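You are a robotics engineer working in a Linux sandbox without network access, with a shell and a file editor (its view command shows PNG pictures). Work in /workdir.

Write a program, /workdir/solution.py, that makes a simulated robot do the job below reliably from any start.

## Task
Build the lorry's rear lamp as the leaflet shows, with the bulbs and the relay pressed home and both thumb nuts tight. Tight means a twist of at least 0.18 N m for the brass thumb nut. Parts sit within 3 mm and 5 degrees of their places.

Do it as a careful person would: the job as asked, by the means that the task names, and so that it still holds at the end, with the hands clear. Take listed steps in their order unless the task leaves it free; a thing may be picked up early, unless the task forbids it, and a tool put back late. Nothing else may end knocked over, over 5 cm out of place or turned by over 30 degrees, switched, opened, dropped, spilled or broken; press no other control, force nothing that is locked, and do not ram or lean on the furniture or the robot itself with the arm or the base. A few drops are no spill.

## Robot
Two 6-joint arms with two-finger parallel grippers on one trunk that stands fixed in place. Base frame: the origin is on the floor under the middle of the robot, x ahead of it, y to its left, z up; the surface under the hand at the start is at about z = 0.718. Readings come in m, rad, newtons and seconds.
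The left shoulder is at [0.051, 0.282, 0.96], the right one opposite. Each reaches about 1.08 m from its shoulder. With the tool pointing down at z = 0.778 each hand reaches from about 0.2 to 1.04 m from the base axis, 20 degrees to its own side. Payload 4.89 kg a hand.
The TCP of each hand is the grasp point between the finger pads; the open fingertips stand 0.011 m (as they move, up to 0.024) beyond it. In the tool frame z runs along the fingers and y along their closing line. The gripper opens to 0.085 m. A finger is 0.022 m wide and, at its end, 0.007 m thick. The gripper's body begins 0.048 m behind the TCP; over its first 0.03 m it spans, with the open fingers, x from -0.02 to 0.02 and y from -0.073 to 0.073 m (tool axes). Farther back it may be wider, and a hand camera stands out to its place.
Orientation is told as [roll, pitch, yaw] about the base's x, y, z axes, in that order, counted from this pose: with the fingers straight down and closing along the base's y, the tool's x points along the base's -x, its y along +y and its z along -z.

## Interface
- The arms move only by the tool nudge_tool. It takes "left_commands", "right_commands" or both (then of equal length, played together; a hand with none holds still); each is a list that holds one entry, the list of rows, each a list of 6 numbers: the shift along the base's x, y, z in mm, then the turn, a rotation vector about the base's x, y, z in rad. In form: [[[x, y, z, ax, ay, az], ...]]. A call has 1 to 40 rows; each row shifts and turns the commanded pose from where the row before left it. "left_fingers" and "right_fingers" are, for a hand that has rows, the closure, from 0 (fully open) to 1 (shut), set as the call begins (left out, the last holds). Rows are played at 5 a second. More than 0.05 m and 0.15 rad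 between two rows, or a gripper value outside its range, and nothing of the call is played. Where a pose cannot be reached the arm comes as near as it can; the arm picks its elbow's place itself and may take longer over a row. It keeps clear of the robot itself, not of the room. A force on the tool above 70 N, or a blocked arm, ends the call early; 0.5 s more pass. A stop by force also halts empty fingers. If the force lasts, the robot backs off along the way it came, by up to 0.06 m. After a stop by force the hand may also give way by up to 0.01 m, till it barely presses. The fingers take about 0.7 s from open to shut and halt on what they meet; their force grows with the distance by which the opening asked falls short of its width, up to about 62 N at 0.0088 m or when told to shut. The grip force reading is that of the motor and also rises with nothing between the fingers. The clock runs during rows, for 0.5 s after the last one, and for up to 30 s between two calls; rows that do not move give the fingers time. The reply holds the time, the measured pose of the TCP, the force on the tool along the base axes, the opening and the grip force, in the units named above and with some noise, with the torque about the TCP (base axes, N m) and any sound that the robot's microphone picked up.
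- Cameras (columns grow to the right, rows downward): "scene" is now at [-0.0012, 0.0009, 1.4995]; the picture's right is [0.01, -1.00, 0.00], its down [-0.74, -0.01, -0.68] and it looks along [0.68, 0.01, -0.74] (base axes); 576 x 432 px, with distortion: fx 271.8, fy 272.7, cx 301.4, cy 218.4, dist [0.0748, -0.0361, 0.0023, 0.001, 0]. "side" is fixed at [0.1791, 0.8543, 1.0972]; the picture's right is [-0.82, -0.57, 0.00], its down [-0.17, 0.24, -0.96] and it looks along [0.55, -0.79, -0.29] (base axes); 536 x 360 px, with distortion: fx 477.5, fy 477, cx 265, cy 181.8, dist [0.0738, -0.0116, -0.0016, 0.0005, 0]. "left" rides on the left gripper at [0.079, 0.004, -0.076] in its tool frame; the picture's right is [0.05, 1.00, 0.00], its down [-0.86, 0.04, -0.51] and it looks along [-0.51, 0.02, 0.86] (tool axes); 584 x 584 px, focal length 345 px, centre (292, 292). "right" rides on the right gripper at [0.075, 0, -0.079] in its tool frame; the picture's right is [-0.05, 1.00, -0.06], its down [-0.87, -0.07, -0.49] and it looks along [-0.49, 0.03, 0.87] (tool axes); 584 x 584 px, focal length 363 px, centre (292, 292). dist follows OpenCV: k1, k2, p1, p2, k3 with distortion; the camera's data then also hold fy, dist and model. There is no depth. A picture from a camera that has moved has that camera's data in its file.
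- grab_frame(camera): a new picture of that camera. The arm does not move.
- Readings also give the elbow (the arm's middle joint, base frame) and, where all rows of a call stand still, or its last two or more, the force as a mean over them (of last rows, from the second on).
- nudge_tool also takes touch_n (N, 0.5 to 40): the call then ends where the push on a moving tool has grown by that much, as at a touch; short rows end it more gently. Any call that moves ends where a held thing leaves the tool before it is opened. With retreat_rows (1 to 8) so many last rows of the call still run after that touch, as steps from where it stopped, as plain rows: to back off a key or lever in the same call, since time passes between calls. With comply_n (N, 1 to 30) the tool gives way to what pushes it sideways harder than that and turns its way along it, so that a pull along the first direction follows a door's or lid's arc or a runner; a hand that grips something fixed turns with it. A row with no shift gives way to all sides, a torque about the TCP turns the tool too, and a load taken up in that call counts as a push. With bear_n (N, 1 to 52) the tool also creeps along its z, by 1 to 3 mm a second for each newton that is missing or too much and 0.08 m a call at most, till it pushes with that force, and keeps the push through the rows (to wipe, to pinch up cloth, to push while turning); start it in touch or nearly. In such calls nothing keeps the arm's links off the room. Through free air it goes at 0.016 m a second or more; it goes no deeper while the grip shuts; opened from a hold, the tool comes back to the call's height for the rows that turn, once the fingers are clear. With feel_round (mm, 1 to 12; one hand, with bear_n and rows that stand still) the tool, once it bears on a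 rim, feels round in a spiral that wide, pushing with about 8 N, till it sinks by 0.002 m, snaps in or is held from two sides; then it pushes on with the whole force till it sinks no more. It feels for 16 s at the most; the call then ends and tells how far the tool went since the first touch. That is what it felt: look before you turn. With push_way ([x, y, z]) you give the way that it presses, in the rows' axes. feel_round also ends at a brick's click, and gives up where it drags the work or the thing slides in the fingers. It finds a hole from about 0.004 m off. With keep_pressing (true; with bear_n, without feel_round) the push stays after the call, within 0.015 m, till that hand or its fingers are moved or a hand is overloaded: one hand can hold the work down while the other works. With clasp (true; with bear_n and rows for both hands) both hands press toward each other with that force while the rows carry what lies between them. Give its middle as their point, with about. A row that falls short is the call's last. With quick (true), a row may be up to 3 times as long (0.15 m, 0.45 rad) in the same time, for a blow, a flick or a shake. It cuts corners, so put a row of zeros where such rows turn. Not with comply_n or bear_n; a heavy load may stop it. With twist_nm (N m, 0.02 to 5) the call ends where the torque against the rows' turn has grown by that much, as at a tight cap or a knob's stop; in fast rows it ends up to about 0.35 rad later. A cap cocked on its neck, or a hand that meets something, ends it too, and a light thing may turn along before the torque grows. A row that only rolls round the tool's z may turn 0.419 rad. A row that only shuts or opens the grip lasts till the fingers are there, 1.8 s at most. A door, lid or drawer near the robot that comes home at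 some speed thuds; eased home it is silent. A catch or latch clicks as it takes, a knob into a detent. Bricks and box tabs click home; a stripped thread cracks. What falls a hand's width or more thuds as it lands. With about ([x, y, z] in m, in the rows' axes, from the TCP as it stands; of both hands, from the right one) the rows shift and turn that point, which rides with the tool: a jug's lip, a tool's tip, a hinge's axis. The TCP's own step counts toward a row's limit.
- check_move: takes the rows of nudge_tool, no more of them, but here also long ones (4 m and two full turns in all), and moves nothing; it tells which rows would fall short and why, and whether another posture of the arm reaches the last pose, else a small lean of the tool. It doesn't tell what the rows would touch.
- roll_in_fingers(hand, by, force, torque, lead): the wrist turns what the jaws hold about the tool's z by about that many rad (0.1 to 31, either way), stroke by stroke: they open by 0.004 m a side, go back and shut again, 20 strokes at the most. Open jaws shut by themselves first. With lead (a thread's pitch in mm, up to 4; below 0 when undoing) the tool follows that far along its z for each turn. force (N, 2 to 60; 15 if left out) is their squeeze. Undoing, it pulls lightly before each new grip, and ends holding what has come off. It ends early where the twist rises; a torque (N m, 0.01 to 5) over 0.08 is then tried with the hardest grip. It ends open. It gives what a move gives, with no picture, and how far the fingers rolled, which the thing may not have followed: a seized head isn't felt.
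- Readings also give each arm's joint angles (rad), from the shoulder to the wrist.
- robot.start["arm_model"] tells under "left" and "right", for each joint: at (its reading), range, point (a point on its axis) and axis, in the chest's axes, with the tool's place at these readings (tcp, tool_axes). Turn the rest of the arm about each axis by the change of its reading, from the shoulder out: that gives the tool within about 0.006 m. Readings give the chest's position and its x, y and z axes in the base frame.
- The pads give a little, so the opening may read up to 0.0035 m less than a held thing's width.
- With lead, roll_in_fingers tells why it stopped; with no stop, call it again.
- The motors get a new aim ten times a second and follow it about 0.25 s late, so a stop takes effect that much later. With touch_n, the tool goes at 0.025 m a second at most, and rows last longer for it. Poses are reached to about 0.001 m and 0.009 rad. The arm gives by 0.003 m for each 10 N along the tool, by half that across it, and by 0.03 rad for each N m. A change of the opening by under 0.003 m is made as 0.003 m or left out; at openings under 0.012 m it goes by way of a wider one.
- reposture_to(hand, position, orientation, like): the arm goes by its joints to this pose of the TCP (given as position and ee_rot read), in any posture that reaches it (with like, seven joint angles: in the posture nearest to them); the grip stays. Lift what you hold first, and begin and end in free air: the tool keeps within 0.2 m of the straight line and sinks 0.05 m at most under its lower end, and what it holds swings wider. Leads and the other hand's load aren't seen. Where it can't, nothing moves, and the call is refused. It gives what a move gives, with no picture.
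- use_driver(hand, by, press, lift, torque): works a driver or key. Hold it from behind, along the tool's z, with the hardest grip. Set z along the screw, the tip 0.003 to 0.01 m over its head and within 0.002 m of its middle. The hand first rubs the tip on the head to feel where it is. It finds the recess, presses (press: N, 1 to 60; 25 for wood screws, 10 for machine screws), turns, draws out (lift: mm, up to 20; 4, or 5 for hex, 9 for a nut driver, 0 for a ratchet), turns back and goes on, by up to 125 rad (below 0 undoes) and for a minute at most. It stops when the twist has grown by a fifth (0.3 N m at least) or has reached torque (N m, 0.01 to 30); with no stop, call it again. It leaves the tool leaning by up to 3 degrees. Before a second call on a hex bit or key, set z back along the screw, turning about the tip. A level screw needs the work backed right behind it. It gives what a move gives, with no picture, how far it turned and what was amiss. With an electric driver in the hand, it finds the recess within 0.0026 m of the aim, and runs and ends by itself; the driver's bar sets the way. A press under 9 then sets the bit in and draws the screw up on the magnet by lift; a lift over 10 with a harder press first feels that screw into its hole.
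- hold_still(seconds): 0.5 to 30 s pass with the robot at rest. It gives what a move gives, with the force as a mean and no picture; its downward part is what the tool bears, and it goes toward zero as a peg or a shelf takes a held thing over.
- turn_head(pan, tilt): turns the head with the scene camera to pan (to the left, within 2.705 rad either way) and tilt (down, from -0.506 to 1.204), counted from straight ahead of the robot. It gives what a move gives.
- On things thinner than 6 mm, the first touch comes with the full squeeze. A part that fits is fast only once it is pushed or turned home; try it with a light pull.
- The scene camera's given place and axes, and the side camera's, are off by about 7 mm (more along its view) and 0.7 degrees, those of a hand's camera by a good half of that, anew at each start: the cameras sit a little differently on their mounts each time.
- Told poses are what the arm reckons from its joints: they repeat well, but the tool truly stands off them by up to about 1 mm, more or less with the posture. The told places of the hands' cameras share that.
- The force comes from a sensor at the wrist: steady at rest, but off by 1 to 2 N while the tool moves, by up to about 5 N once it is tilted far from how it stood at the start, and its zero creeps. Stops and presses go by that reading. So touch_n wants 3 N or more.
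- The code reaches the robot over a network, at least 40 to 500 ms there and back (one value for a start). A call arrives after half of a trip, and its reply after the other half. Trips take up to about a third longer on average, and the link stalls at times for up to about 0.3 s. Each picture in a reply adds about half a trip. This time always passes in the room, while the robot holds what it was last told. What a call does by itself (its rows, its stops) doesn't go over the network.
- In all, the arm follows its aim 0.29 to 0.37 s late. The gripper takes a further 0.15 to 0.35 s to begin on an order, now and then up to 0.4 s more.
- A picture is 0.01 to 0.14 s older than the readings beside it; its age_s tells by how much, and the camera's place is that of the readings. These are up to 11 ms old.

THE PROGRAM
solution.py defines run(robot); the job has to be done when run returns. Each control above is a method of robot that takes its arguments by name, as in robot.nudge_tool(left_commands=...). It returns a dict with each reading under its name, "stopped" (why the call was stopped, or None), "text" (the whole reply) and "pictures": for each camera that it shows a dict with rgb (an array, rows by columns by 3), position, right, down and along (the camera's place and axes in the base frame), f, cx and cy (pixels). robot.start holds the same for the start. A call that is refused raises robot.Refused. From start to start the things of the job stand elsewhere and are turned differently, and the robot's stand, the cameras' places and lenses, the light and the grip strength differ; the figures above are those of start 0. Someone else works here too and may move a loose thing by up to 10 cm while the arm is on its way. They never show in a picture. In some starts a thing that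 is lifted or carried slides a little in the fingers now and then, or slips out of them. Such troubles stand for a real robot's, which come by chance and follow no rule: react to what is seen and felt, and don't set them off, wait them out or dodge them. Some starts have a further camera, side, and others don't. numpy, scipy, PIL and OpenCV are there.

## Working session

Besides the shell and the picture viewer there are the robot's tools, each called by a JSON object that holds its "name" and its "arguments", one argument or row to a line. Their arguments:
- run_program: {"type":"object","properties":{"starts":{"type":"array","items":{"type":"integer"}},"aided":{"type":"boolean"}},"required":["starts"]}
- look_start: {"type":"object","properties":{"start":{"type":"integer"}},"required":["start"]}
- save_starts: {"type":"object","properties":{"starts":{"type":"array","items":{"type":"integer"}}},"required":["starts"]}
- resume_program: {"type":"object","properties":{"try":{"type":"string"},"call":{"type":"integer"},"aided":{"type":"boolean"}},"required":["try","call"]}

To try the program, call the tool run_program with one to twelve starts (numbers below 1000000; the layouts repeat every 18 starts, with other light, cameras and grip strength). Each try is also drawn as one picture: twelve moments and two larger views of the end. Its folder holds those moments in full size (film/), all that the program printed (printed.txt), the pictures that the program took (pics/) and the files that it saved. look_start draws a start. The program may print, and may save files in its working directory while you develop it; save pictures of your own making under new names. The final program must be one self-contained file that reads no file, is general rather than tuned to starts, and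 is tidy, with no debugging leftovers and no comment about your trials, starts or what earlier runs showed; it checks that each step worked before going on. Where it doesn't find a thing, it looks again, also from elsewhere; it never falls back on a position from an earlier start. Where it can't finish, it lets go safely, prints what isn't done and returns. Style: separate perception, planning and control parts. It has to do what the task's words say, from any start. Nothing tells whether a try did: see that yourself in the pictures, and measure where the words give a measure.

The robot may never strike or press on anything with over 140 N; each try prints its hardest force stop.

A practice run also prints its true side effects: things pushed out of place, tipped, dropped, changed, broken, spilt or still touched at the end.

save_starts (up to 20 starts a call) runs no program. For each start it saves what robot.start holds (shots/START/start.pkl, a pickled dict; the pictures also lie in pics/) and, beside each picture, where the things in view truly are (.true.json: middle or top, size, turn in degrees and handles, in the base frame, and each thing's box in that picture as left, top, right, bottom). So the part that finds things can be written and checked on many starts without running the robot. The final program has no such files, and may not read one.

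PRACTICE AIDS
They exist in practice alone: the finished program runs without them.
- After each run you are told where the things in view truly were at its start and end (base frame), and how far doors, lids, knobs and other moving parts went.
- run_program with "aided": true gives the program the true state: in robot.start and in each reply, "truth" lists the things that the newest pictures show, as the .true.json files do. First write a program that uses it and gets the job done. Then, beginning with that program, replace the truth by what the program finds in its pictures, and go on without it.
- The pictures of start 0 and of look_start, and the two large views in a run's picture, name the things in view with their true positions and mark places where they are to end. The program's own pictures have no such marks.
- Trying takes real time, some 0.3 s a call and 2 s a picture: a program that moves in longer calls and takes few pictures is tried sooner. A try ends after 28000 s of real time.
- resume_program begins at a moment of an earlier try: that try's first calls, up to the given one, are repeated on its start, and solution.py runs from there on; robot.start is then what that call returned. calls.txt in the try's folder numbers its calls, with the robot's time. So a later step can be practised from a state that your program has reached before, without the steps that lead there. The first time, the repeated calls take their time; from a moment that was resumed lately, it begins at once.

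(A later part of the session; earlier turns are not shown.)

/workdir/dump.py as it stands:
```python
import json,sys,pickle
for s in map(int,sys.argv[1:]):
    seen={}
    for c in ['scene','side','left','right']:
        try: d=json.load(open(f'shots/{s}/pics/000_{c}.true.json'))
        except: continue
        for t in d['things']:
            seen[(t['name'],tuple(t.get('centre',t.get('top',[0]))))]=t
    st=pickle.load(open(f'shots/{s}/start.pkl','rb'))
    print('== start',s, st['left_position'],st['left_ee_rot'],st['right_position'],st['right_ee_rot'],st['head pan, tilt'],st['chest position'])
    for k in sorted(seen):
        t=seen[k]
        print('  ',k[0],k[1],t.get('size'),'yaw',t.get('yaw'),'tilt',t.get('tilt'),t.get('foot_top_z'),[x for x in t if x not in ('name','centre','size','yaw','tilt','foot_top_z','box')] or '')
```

```bash
cd /workdir; ls runs/003_start0 runs/003_start0/pics; head -c 9000 runs/003_start0/printed.txt | tail -c 5600; head -20 runs/003_start0/calls.txt | cut -c1-300
cat > dev/mont.py <<'E'
import sys,pickle,cv2,numpy as np
# mont.py out cols scale files...
out,cols,sc=sys.argv[1],int(sys.argv[2]),float(sys.argv[3])
ims=[]
for f in sys.argv[4:]:
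    crop=None
    if ':' in f: f,c=f.split(':'); crop=list(map(int,c.split(',')))
    im=pickle.load(open(f,'rb'))['pic']['rgb'][:,:,::-1].copy() if f.endswith('pkl') else cv2.imread(f)
    if crop: im=im[crop[1]:crop[3],crop[0]:crop[2]]
    im=cv2.resize(im,None,fx=sc,fy=sc,interpolation=cv2.INTER_CUBIC if sc>1 else cv2.INTER_AREA)
    cv2.putText(im,f.split('/')[-1][:-4],(3,14),0,.5,(0,255,255),1)
    ims.append(im)
H=max(i.shape[0] for i in ims);W=max(i.shape[1] for i in ims)
ims=[cv2.copyMakeBorder(i,0,H-i.shape[0],0,W-i.shape[1],cv2.BORDER_CONSTANT) for i in ims]
while len(ims)%cols: ims.append(np.zeros_like(ims[0]))
cv2.imwrite(out,np.vstack([np.hstack(ims[i:i+cols]) for i in range(0,len(ims),cols)]))
E
R=runs/003_start0; python3 dev/mont.py pics/m.png 2 1.5 $R/leaf0.pkl $R/leaf4.pkl $R/leaf6.pkl $R/leaf8.pkl
```

```text
runs/003_start0:
al.pkl
bez.pkl
bezL.pkl
bezR.pkl
bulb.pkl
calls.txt
film
film.png
hous.pkl
housL.pkl
housM.pkl
housR.pkl
leaf0.pkl
leaf1.pkl
leaf2.pkl
leaf3.pkl
leaf4.pkl
leaf5.pkl
leaf6.pkl
leaf7.pkl
leaf8.pkl
nut.pkl
pics
printed.txt
refl.pkl
rel0.pkl
rel0b.pkl
rel1.pkl
rel2.pkl
rel3.pkl
solution.py
wl.pkl

runs/003_start0/pics:
000_left.json
000_left.png
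000_right.json
000_right.png
000_scene.json
000_scene.png
000_side.json
000_side.png
003_left.json
003_left.png
006_left.json
006_left.png
008_left.json
008_left.png
010_left.json
010_left.png
012_left.json
012_left.png
015_left.json
015_left.png
017_left.json
017_left.png
019_left.json
019_left.png
022_left.json
022_left.png
028_left.json
028_left.png
033_left.json
033_left.png
037_left.json
037_left.png
042_left.json
042_left.png
047_left.json
047_left.png
051_left.json
051_left.png
056_left.json
056_left.png
061_left.json
061_left.png
066_left.json
066_left.png
071_left.json
071_left.png
075_left.json
075_left.png
083_right.json
083_right.png
088_right.json
088_right.png
093_right.json
093_right.png
098_right.json
098_right.png
103_right.json
103_right.png
108_right.json
108_right.png
 0, 'foot_top_z': [0.718, 0.771]}, {'name': 'chrome lamp bezel', 'centre': [0.885, 0.019, 0.741], 'size': [0.304, 0.068, 0.009], 'yaw': -85.0, 'tilt': 0, 'foot_top_z': [0.736, 0.746]}, {'name': 'lamp bulb', 'centre': [0.739, 0.274, 0.737], 'size': [0.025, 0.025, 0.045], 'yaw': 150.0, 'tilt': 80, 'foot_top_z': [0.718, 0.756]}, {'name': 'lamp bulb', 'centre': [0.919, 0.302, 0.728], 'size': [0.025, 0.025, 0.045], 'yaw': -42.0, 'tilt': 80, 'foot_top_z': [0.71, 0.747]}, {'name': 'lamp bulb', 'centre': [0.548, 0.291, 0.728], 'size': [0.025, 0.025, 0.045], 'yaw': -22.0, 'tilt': 81, 'foot_top_z': [0.71, 0.747]}, {'name': 'brass thumb nut', 'centre': [0.6, 0.041, 0.725], 'size': [0.025, 0.025, 0.014], 'yaw': -36.0, 'tilt': 0, 'foot_top_z': [0.718, 0.732]}, {'name': 'brass thumb nut', 'centre': [0.831, -0.253, 0.734], 'size': [0.025, 0.025, 0.014], 'yaw': 45.0, 'tilt': 0, 'foot_top_z': [0.727, 0.741]}, {'name': 'flasher relay', 'centre': [0.957, -0.391, 0.731], 'size': [0.027, 0.027, 0.039], 'yaw':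 -53.0, 'tilt': 90, 'foot_top_z': [0.718, 0.745]}, {'name': 'rear lamp housing', 'centre': [0.737, 0.006, 0.747], 'size': [0.313, 0.125, 0.04], 'yaw': -85.0, 'tilt': 0, 'foot_top_z': [0.727, 0.767]}, {'name': 'lamp kit board', 'centre': [0.788, 0.01, 0.73], 'size': [0.74, 0.285, 0.024], 'yaw': -85.0, 'tilt': 0, 'foot_top_z': [0.718, 0.742]}, {'name': 'teal bike shorts', 'centre': [0.799, -0.562, 0.751], 'corners': [[0.927, -0.611, 0.728], [0.827, -0.437, 0.72], [0.676, -0.603, 0.721], [0.814, -0.697, 0.726]], 'top_z': 0.839, 'own_corners': [[0.751, -0.556, 0.719], [0.767, -0.673, 0.719], [0.877, -0.678, 0.723], [0.889, -0.526, 0.721]], 'lies_open': 0.19, 'neck': [0.827, -0.637, 0.719]}]
['Refused', 'start']
time: 2.0
left_position: [0.677, 0.245, 1.0402]
left_ee_rot: [0.0, 0.0, 0.0]
left_wrist_force: [0.5, 0.2, -0.2]
left_wrist_torque: [-0.03, 0.07, 0.0]
left_opening: 0.0853
left_gripper_force: 0.1
left_joint angles: [0.066, 0.342, 0.0, 1.429, 1.772, 1.571, 0.065]
left_elbow: [0.2019, 0.404, 1.3599]
right_position: [0.5504, -0.4005, 0.9999]
right_ee_rot: [0.001, -0.002, -0.002]
right_wrist_force: [0.3, 0.1, 0.0]
right_wrist_torque: [-0.02, 0.06, -0.02]
right_opening: 0.0853
right_gripper_force: 0.1
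right_joint angles: [-0.237, 0.016, 0.0, 1.929, 1.946, 1.567, -0.237]
right_elbow: [0.0681, -0.4151, 1.385]
right joints allow a turn about the tool's z of: [3.142, -2.793]
chest position: [-0.0, 0.0001, 0.9599]
chest axes: [[1.0, -0.0001, 0.0], [0.0001, 1.0, 0.0], [0.0, 0.0, 1.0]]
head pan, tilt: [0.01, 0.829]
{'stopped': None, 'time': 2.0, 'left_position': [0.677, 0.245, 1.0402], 'left_ee_rot': [0.0, 0.0, 0.0], 'left_wrist_force': [0.5, 0.2, -0.2], 'left_wrist_torque': [-0.03, 0.07, 0.0], 'left_opening': 0.0853, 'left_gripper_force': 0.1, 'left_joint angles': [0.066, 0.342, 0.0, 1.429, 1.772, 1.571, 0.065], 'left_elbow': [0.2019, 0.404, 1.3599], 'right_position': [0.5504, -0.4005, 0.9999], 'right_ee_rot': [0.001, -0.002, -0.002], 'right_wrist_force': [0.3, 0.1, 0.0], 'right_wrist_torque': [-0.02, 0.06, -0.02], 'right_opening': 0.0853, 'right_gripper_force': 0.1, 'right_joint angles': [-0.237, 0.016, 0.0, 1.929, 1.946, 1.567, -0.237], 'right_elbow': [0.0681, -0.4151, 1.385], "right joints allow a turn about the tool's z of": [3.142, -2.793], 'chest position': [-0.0, 0.0001, 0.9599], 'chest axes': [[1.0, -0.0001, 0.0], [0.0001, 1.0, 0.0], [0.0, 0.0, 1.0]], 'head pan, tilt': [0.01, 0.829]}
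dict_keys([])
[0.89321784 0.00892496 1.03807207] [0.8924 0.009  1.0385] 4.6
[1.03475685 0.1218477  0.98470766] [1.0122 0.1068 0.9918] 6.8
[ 1.05215685 -0.0781523   0.98470766] [1.0115 0.1029 0.9922] 8.0
[ 1.01639685 -0.0981523   0.92045766] [1.0095 0.0925 0.9877] 9.2
[1.00595685 0.0218477  0.92045766] [1.0076 0.0778 0.9718] 10.4
[0.99551685 0.1418477  0.92045766] [0.9954 0.1418 0.9205] 12.2
[0.95501685 0.1418477  0.85106766] [0.9546 0.1411 0.8514] 13.8
[0.96545685 0.0218477  0.85106766] [0.9658 0.0222 0.851 ] 15.6
[ 0.97676685 -0.1081523   0.85106766] [ 0.9687 -0.0325  0.8502] 17.2
taken
dict_keys(['stopped', 'text', 'taken', 'truth', 'pictures'])
hous [ 0.74253559 -0.00101673  0.92334203] [ 0.7422 -0.0012  0.9234] 24.4
housL [0.78153207 0.0943865  0.81780886] [0.7817 0.0939 0.8178] 29.2
housM [ 0.76653207 -0.0256135   0.81780886] [ 0.766  -0.0255  0.8187] 33.0
housR [ 0.79653207 -0.1056135   0.81780886] [ 0.7972 -0.1049  0.8175] 36.7
bez [0.89617131 0.0122384  0.89515418] [ 0.8528 -0.0344  0.8724] 40.3
bezL [0.91453207 0.0943865  0.80880886] [0.9138 0.0934 0.8083] 44.2
bezR [ 0.92653207 -0.0756135   0.80880886] [0.9132 0.0765 0.8387] 47.5
bulb [0.77834993 0.26851407 0.79521494] [0.7778 0.2679 0.7952] 52.3
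refl [0.88334993 0.25351407 0.79721494] [0.8836 0.254  0.7971] 56.5
nut [0.63934993 0.03551407 0.78321494] [0.6395 0.0351 0.7828] 61.7
wl [ 0.56589635 -0.12886863  0.83199671] [ 0.5659 -0.1285  0.8331] 65.9
al [ 0.73782886 -0.23915542  0.83737461] [ 0.7383 -0.239   0.8382] 75.7 [0.068, 0.661, 0.0, 1.489, 2.152, 1.571, 0.07]
rel0 [ 0.98582886 -0.39915542  0.81537461] [ 0.9808 -0.3978  0.8273] 80.4 [-0.122, 1.428, 0.0, 0.019, 1.454, 1.569, -0.12]
rel1 [ 0.95011584 -0.42783589  0.78649086] [ 0.9503 -0.4278  0.7868] 86.5 [-0.161, 1.204, 0.0, 0.581, 1.787, 1.569, 1.407]
rel2 [ 0.92003106 -0.39712963  0.78649086] [ 0.9198 -0.3967  0.7856] 91.8 [-0.129, 1.101, 0.0, 0.792, 1.888, 1.567, 2.663]
rel0b [ 0.98582886 -0.39915542  0.81537461] [ 0.9818 -0.399   0.8219] 99.0 [-0.124, 1.431, 0.0, 0.026, 1.466, 1.571, -0.072]
rel3 [ 0.96388416 -0.35416411  0.78649086] [ 0.9636 -0.3539  0.7863] 104.7 [-0.075, 1.286, 0.0, 0.414, 1.698, 1.573, -1.644]
1 2.0 s nudge_tool
2 4.6 s nudge_tool
3 4.7 s grab_frame
4 6.8 s nudge_tool
5 6.9 s grab_frame
6 8.0 s nudge_tool
7 8.1 s grab_frame
8 9.2 s nudge_tool
9 9.3 s grab_frame
10 10.4 s nudge_tool
11 10.6 s grab_frame
12 12.2 s nudge_tool
13 12.3 s grab_frame
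14 13.8 s nudge_tool
15 13.9 s grab_frame
16 15.6 s nudge_tool
17 15.8 s grab_frame
18 17.2 s nudge_tool
19 17.3 s grab_frame
20 20.0 s nudge_tool
```

View /workdir/pics/m.png

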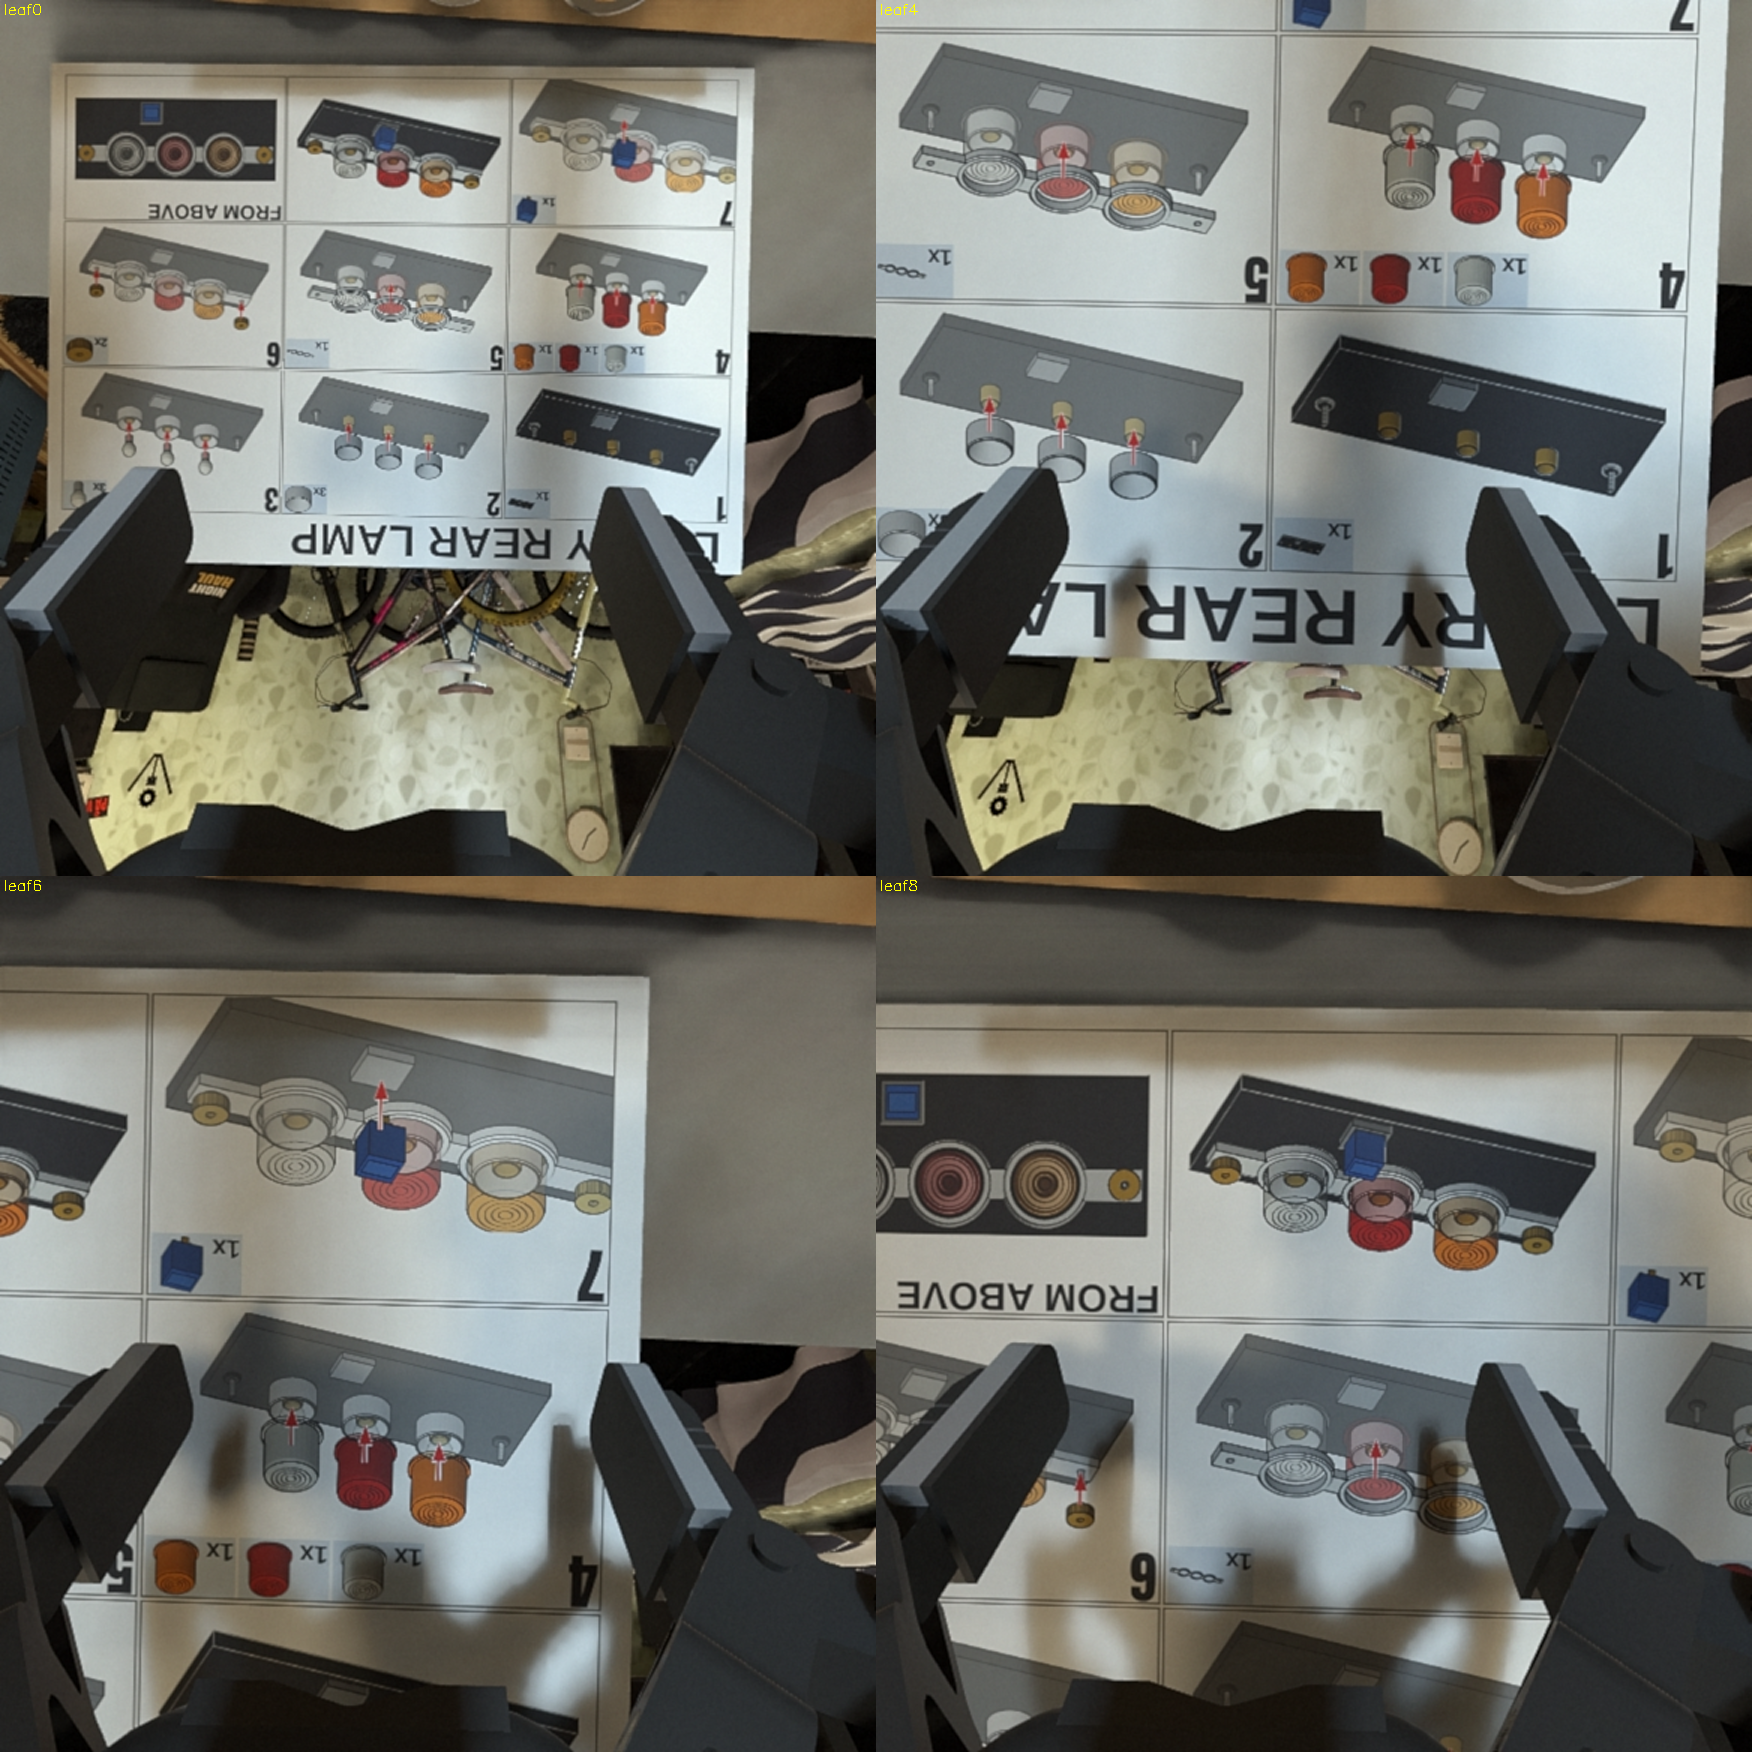

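```bash
cd /workdir; R=runs/003_start0; python3 dev/mont.py pics/m.png 3 1.1 $R/hous.pkl $R/housL.pkl $R/housM.pkl $R/housR.pkl $R/bez.pkl $R/bezL.pkl;  python3 dev/mont.py pics/m2.png 3 2.2 $R/bulb.pkl:170,80,420,330 $R/refl.pkl:170,80,420,330 $R/nut.pkl:170,80,420,330 $R/wl.pkl:170,80,420,330 $R/al.pkl:170,80,420,330 $R/rel0.pkl:170,80,420,330 $R/rel1.pkl:170,80,420,330 $R/rel2.pkl:170,80,420,330 $R/rel3.pkl:170,80,420,330
```

```text
(no output)
```

View /workdir/pics/m.png

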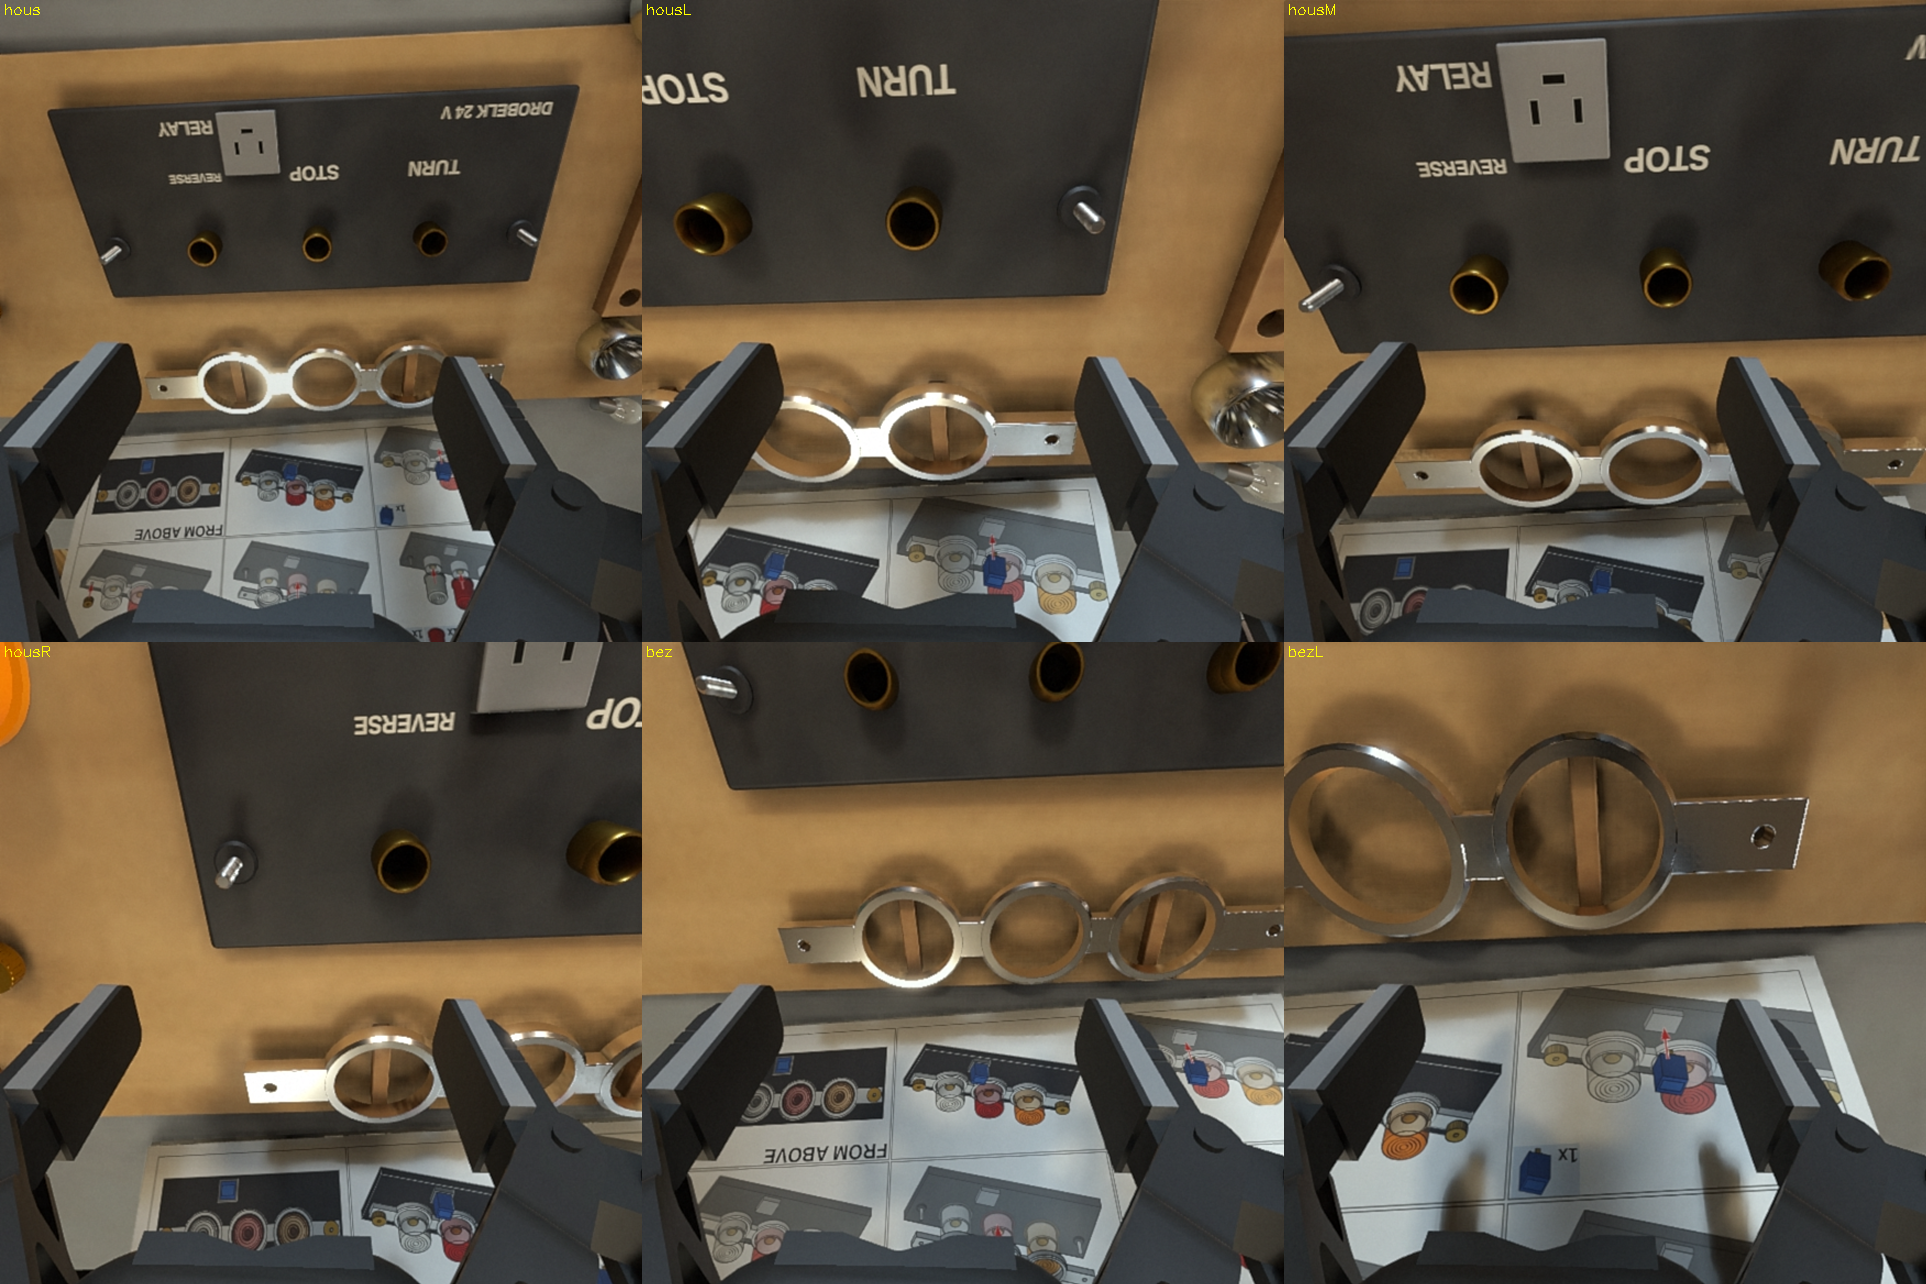

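View /workdir/pics/m2.png

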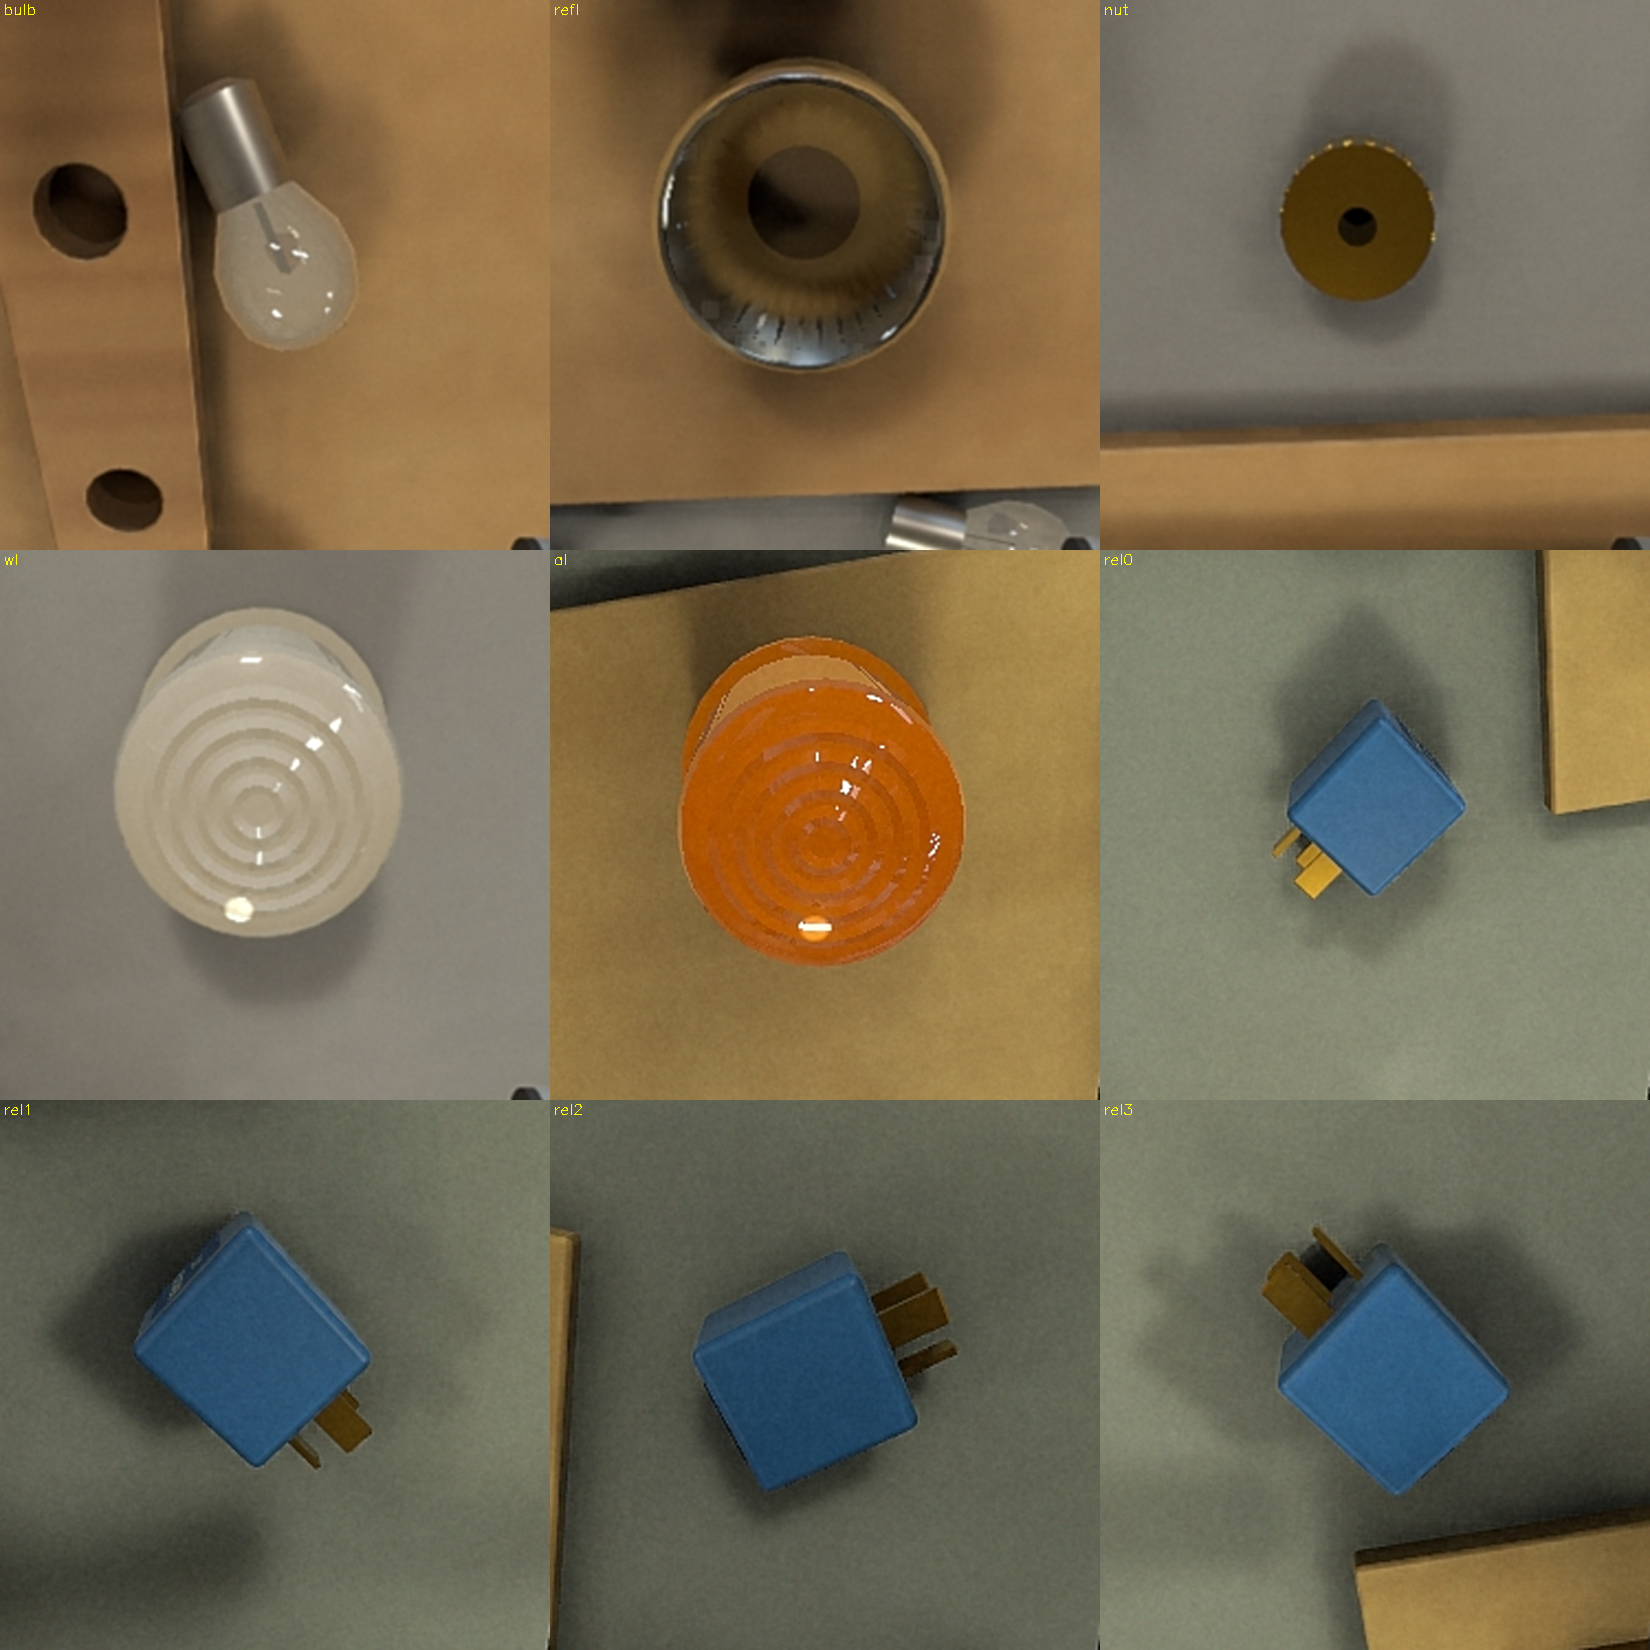

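```bash
cd /workdir; which gcc cc g++; pip list 2>/dev/null | head -30
cat > dev/base.py <<'E'
import numpy as np, cv2, pickle, time
from scipy.spatial.transform import Rotation as Rot
np.set_printoptions(precision=4,suppress=True,linewidth=200)
R0=np.diag([-1.,1.,-1.])
def rz(a): return Rot.from_rotvec([0,0,a]).as_matrix()
def ry(a): return Rot.from_rotvec([0,a,0]).as_matrix()
def rx(a): return Rot.from_rotvec([a,0,0]).as_matrix()
D=np.radians
Z=np.array([0,0,1.])
class Rig:
    def __init__(s,robot):
        s.robot=robot; s.last=robot.start; s.n=0
        s.cam={}
        if 'left_position' not in s.last: s.last=robot.hold_still(seconds=0.5)
        for h in ('left','right'):
            pic=robot.start['pictures'].get(h) or robot.grab_frame(camera=h)['pictures'][h]
            p,R=s.pose(h)
            s.cam[h]=(R.T@(pic['position']-p),R.T@np.array([pic['right'],pic['down'],pic['along']]).T)
    def pose(s,h):
        return np.array(s.last[h+'_position']),Rot.from_euler('xyz',s.last[h+'_ee_rot']).as_matrix()@R0
    def nudge(s,h,rows,grip=None,**kw):
        kw[h+'_commands']=[[[float(v) for v in r] for r in rows]]
        if grip is not None: kw[h+'_fingers']=float(np.clip(1-grip/0.085,0,1))
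        s.last=s.robot.nudge_tool(**kw)
        if s.last['stopped']: print('  stopped:',s.last['stopped'])
        return s.last
    def say(s,h,tag=''):
        r=s.last
        known=('left','right','chest','head','time','stopped','text','pictures','truth')
        print(tag,'t',r['time'],'p',r[h+'_position'],'rot',r[h+'_ee_rot'],'F',r[h+'_wrist_force'],'T',r[h+'_wrist_torque'],'op',r[h+'_opening'],r[h+'_gripper_force'],{k:v for k,v in r.items() if not k.startswith(known)} or '')
    def grip(s,h,w,n=5):
        return s.nudge(h,[[0]*6]*n,w)
    def move(s,h,p,R=None,grip=None,step=0.04,astep=0.14,rest=2,**kw):
        p0,Rc=s.pose(h)
        if R is None: R=Rc
        d=np.array(p)-p0; w=Rot.from_matrix(R@Rc.T).as_rotvec()
        n=int(max(1,np.ceil(np.linalg.norm(d)/step),np.ceil(np.linalg.norm(w)/astep)))
        rows=[list(d*1000/n)+list(w/n)]*n+[[0]*6]*rest
        while rows:
            r=s.nudge(h,rows[:40],grip,**kw); rows=rows[40:]
            if r['stopped']: break
        return r
    def look_pose(s,h,target,dist,R,pix=(0,-0.15)):
        t,C=s.cam[h]
        d=R@C@np.array([pix[0],pix[1],1.]); d/=np.linalg.norm(d)
        return np.array(target)-d*dist-R@t
    def snap(s,h,name=None):
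        r=s.robot.grab_frame(camera=h); pic=r['pictures'][h]
        if name:
            pickle.dump(dict(pic=pic,cam=s.cam.get(h),truth=r.get('truth'),last={k:v for k,v in s.last.items() if k not in('pictures',)}),open(name+'.pkl','wb'))
        return r
def things(r,name): return [t for t in r['truth'] if name in t['name']]
E
cat > dev/e2.py <<'E'
def run(robot):
    g=Rig(robot)
    H=things(robot.start,'housing')[0]; c=np.array(H['centre']); c[2]=H['foot_top_z'][0]+0.012
    for h,o,sg in (('left','right',1),('right','left',-1)):
        g.move(o,[0.45,-sg*0.5,1.0],R0)
        i=0
        for yaw,pitch,roll,dist,pix in [(0,0,0,.27,(0,-.25)),(0,0,0,.2,(0.3*sg,-.45)),(0,0,0,.3,(-0.3*sg,0)),(-80,0,0,.27,(0,-.25)),(-150,0,0,.25,(0,-.25)),(-40,15,0,.25,(0,-.25)),(0,-20,0,.25,(0,-.25)),(0,0,-25,.25,(0,-.25)),(60,0,0,.25,(0,-.25)),(110,0,0,.22,(0,-.25))]:
            R=rz(D(yaw*sg))@ry(D(pitch))@rx(D(roll*sg))@R0
            p=g.look_pose(h,c+[0,0.03*sg,0],dist,R,pix)
            g.move(h,p,R,rest=3); pp,RR=g.pose(h); print(h,i,(pp-p)*1000,Rot.from_matrix(RR@R.T).as_rotvec(),g.last['time'])
            g.snap(h,'cal_%s%d'%(h,i)); i+=1
        p=c+[-0.02,sg*0.12,0.05]
        g.move(h,p+[0,0,0.05],rz(D(30*sg))@R0,grip=0.0); g.move(h,p,R0); g.say(h,'above')
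        g.snap(h,'shut_'+h)
        g.move(h,p-[0,0,0.04],R0,step=0.001,rest=0,touch_n=4); g.say(h,'touch'); print(g.last['text'][:200])
        g.nudge(h,[[0]*6]*3); g.say(h,'rest')
        for k in range(4):
            g.nudge(h,[[0,0,-0.5,0,0,0]]+[[0]*6]*3); g.say(h,'down')
        for k in range(6):
            g.nudge(h,[[0,0,0.7,0,0,0]]+[[0]*6]*3); g.say(h,'up')
        g.move(h,p+[0,0,0.1],R0,grip=0.085)
E
cat dev/base.py dev/e2.py > solution.py
```

```text
which: no gcc in (/usr/local/sbin:/usr/local/bin:/usr/sbin:/usr/bin:/sbin:/bin)
which: no cc in (/usr/local/sbin:/usr/local/bin:/usr/sbin:/usr/bin:/sbin:/bin)
which: no g++ in (/usr/local/sbin:/usr/local/bin:/usr/sbin:/usr/bin:/sbin:/bin)
```

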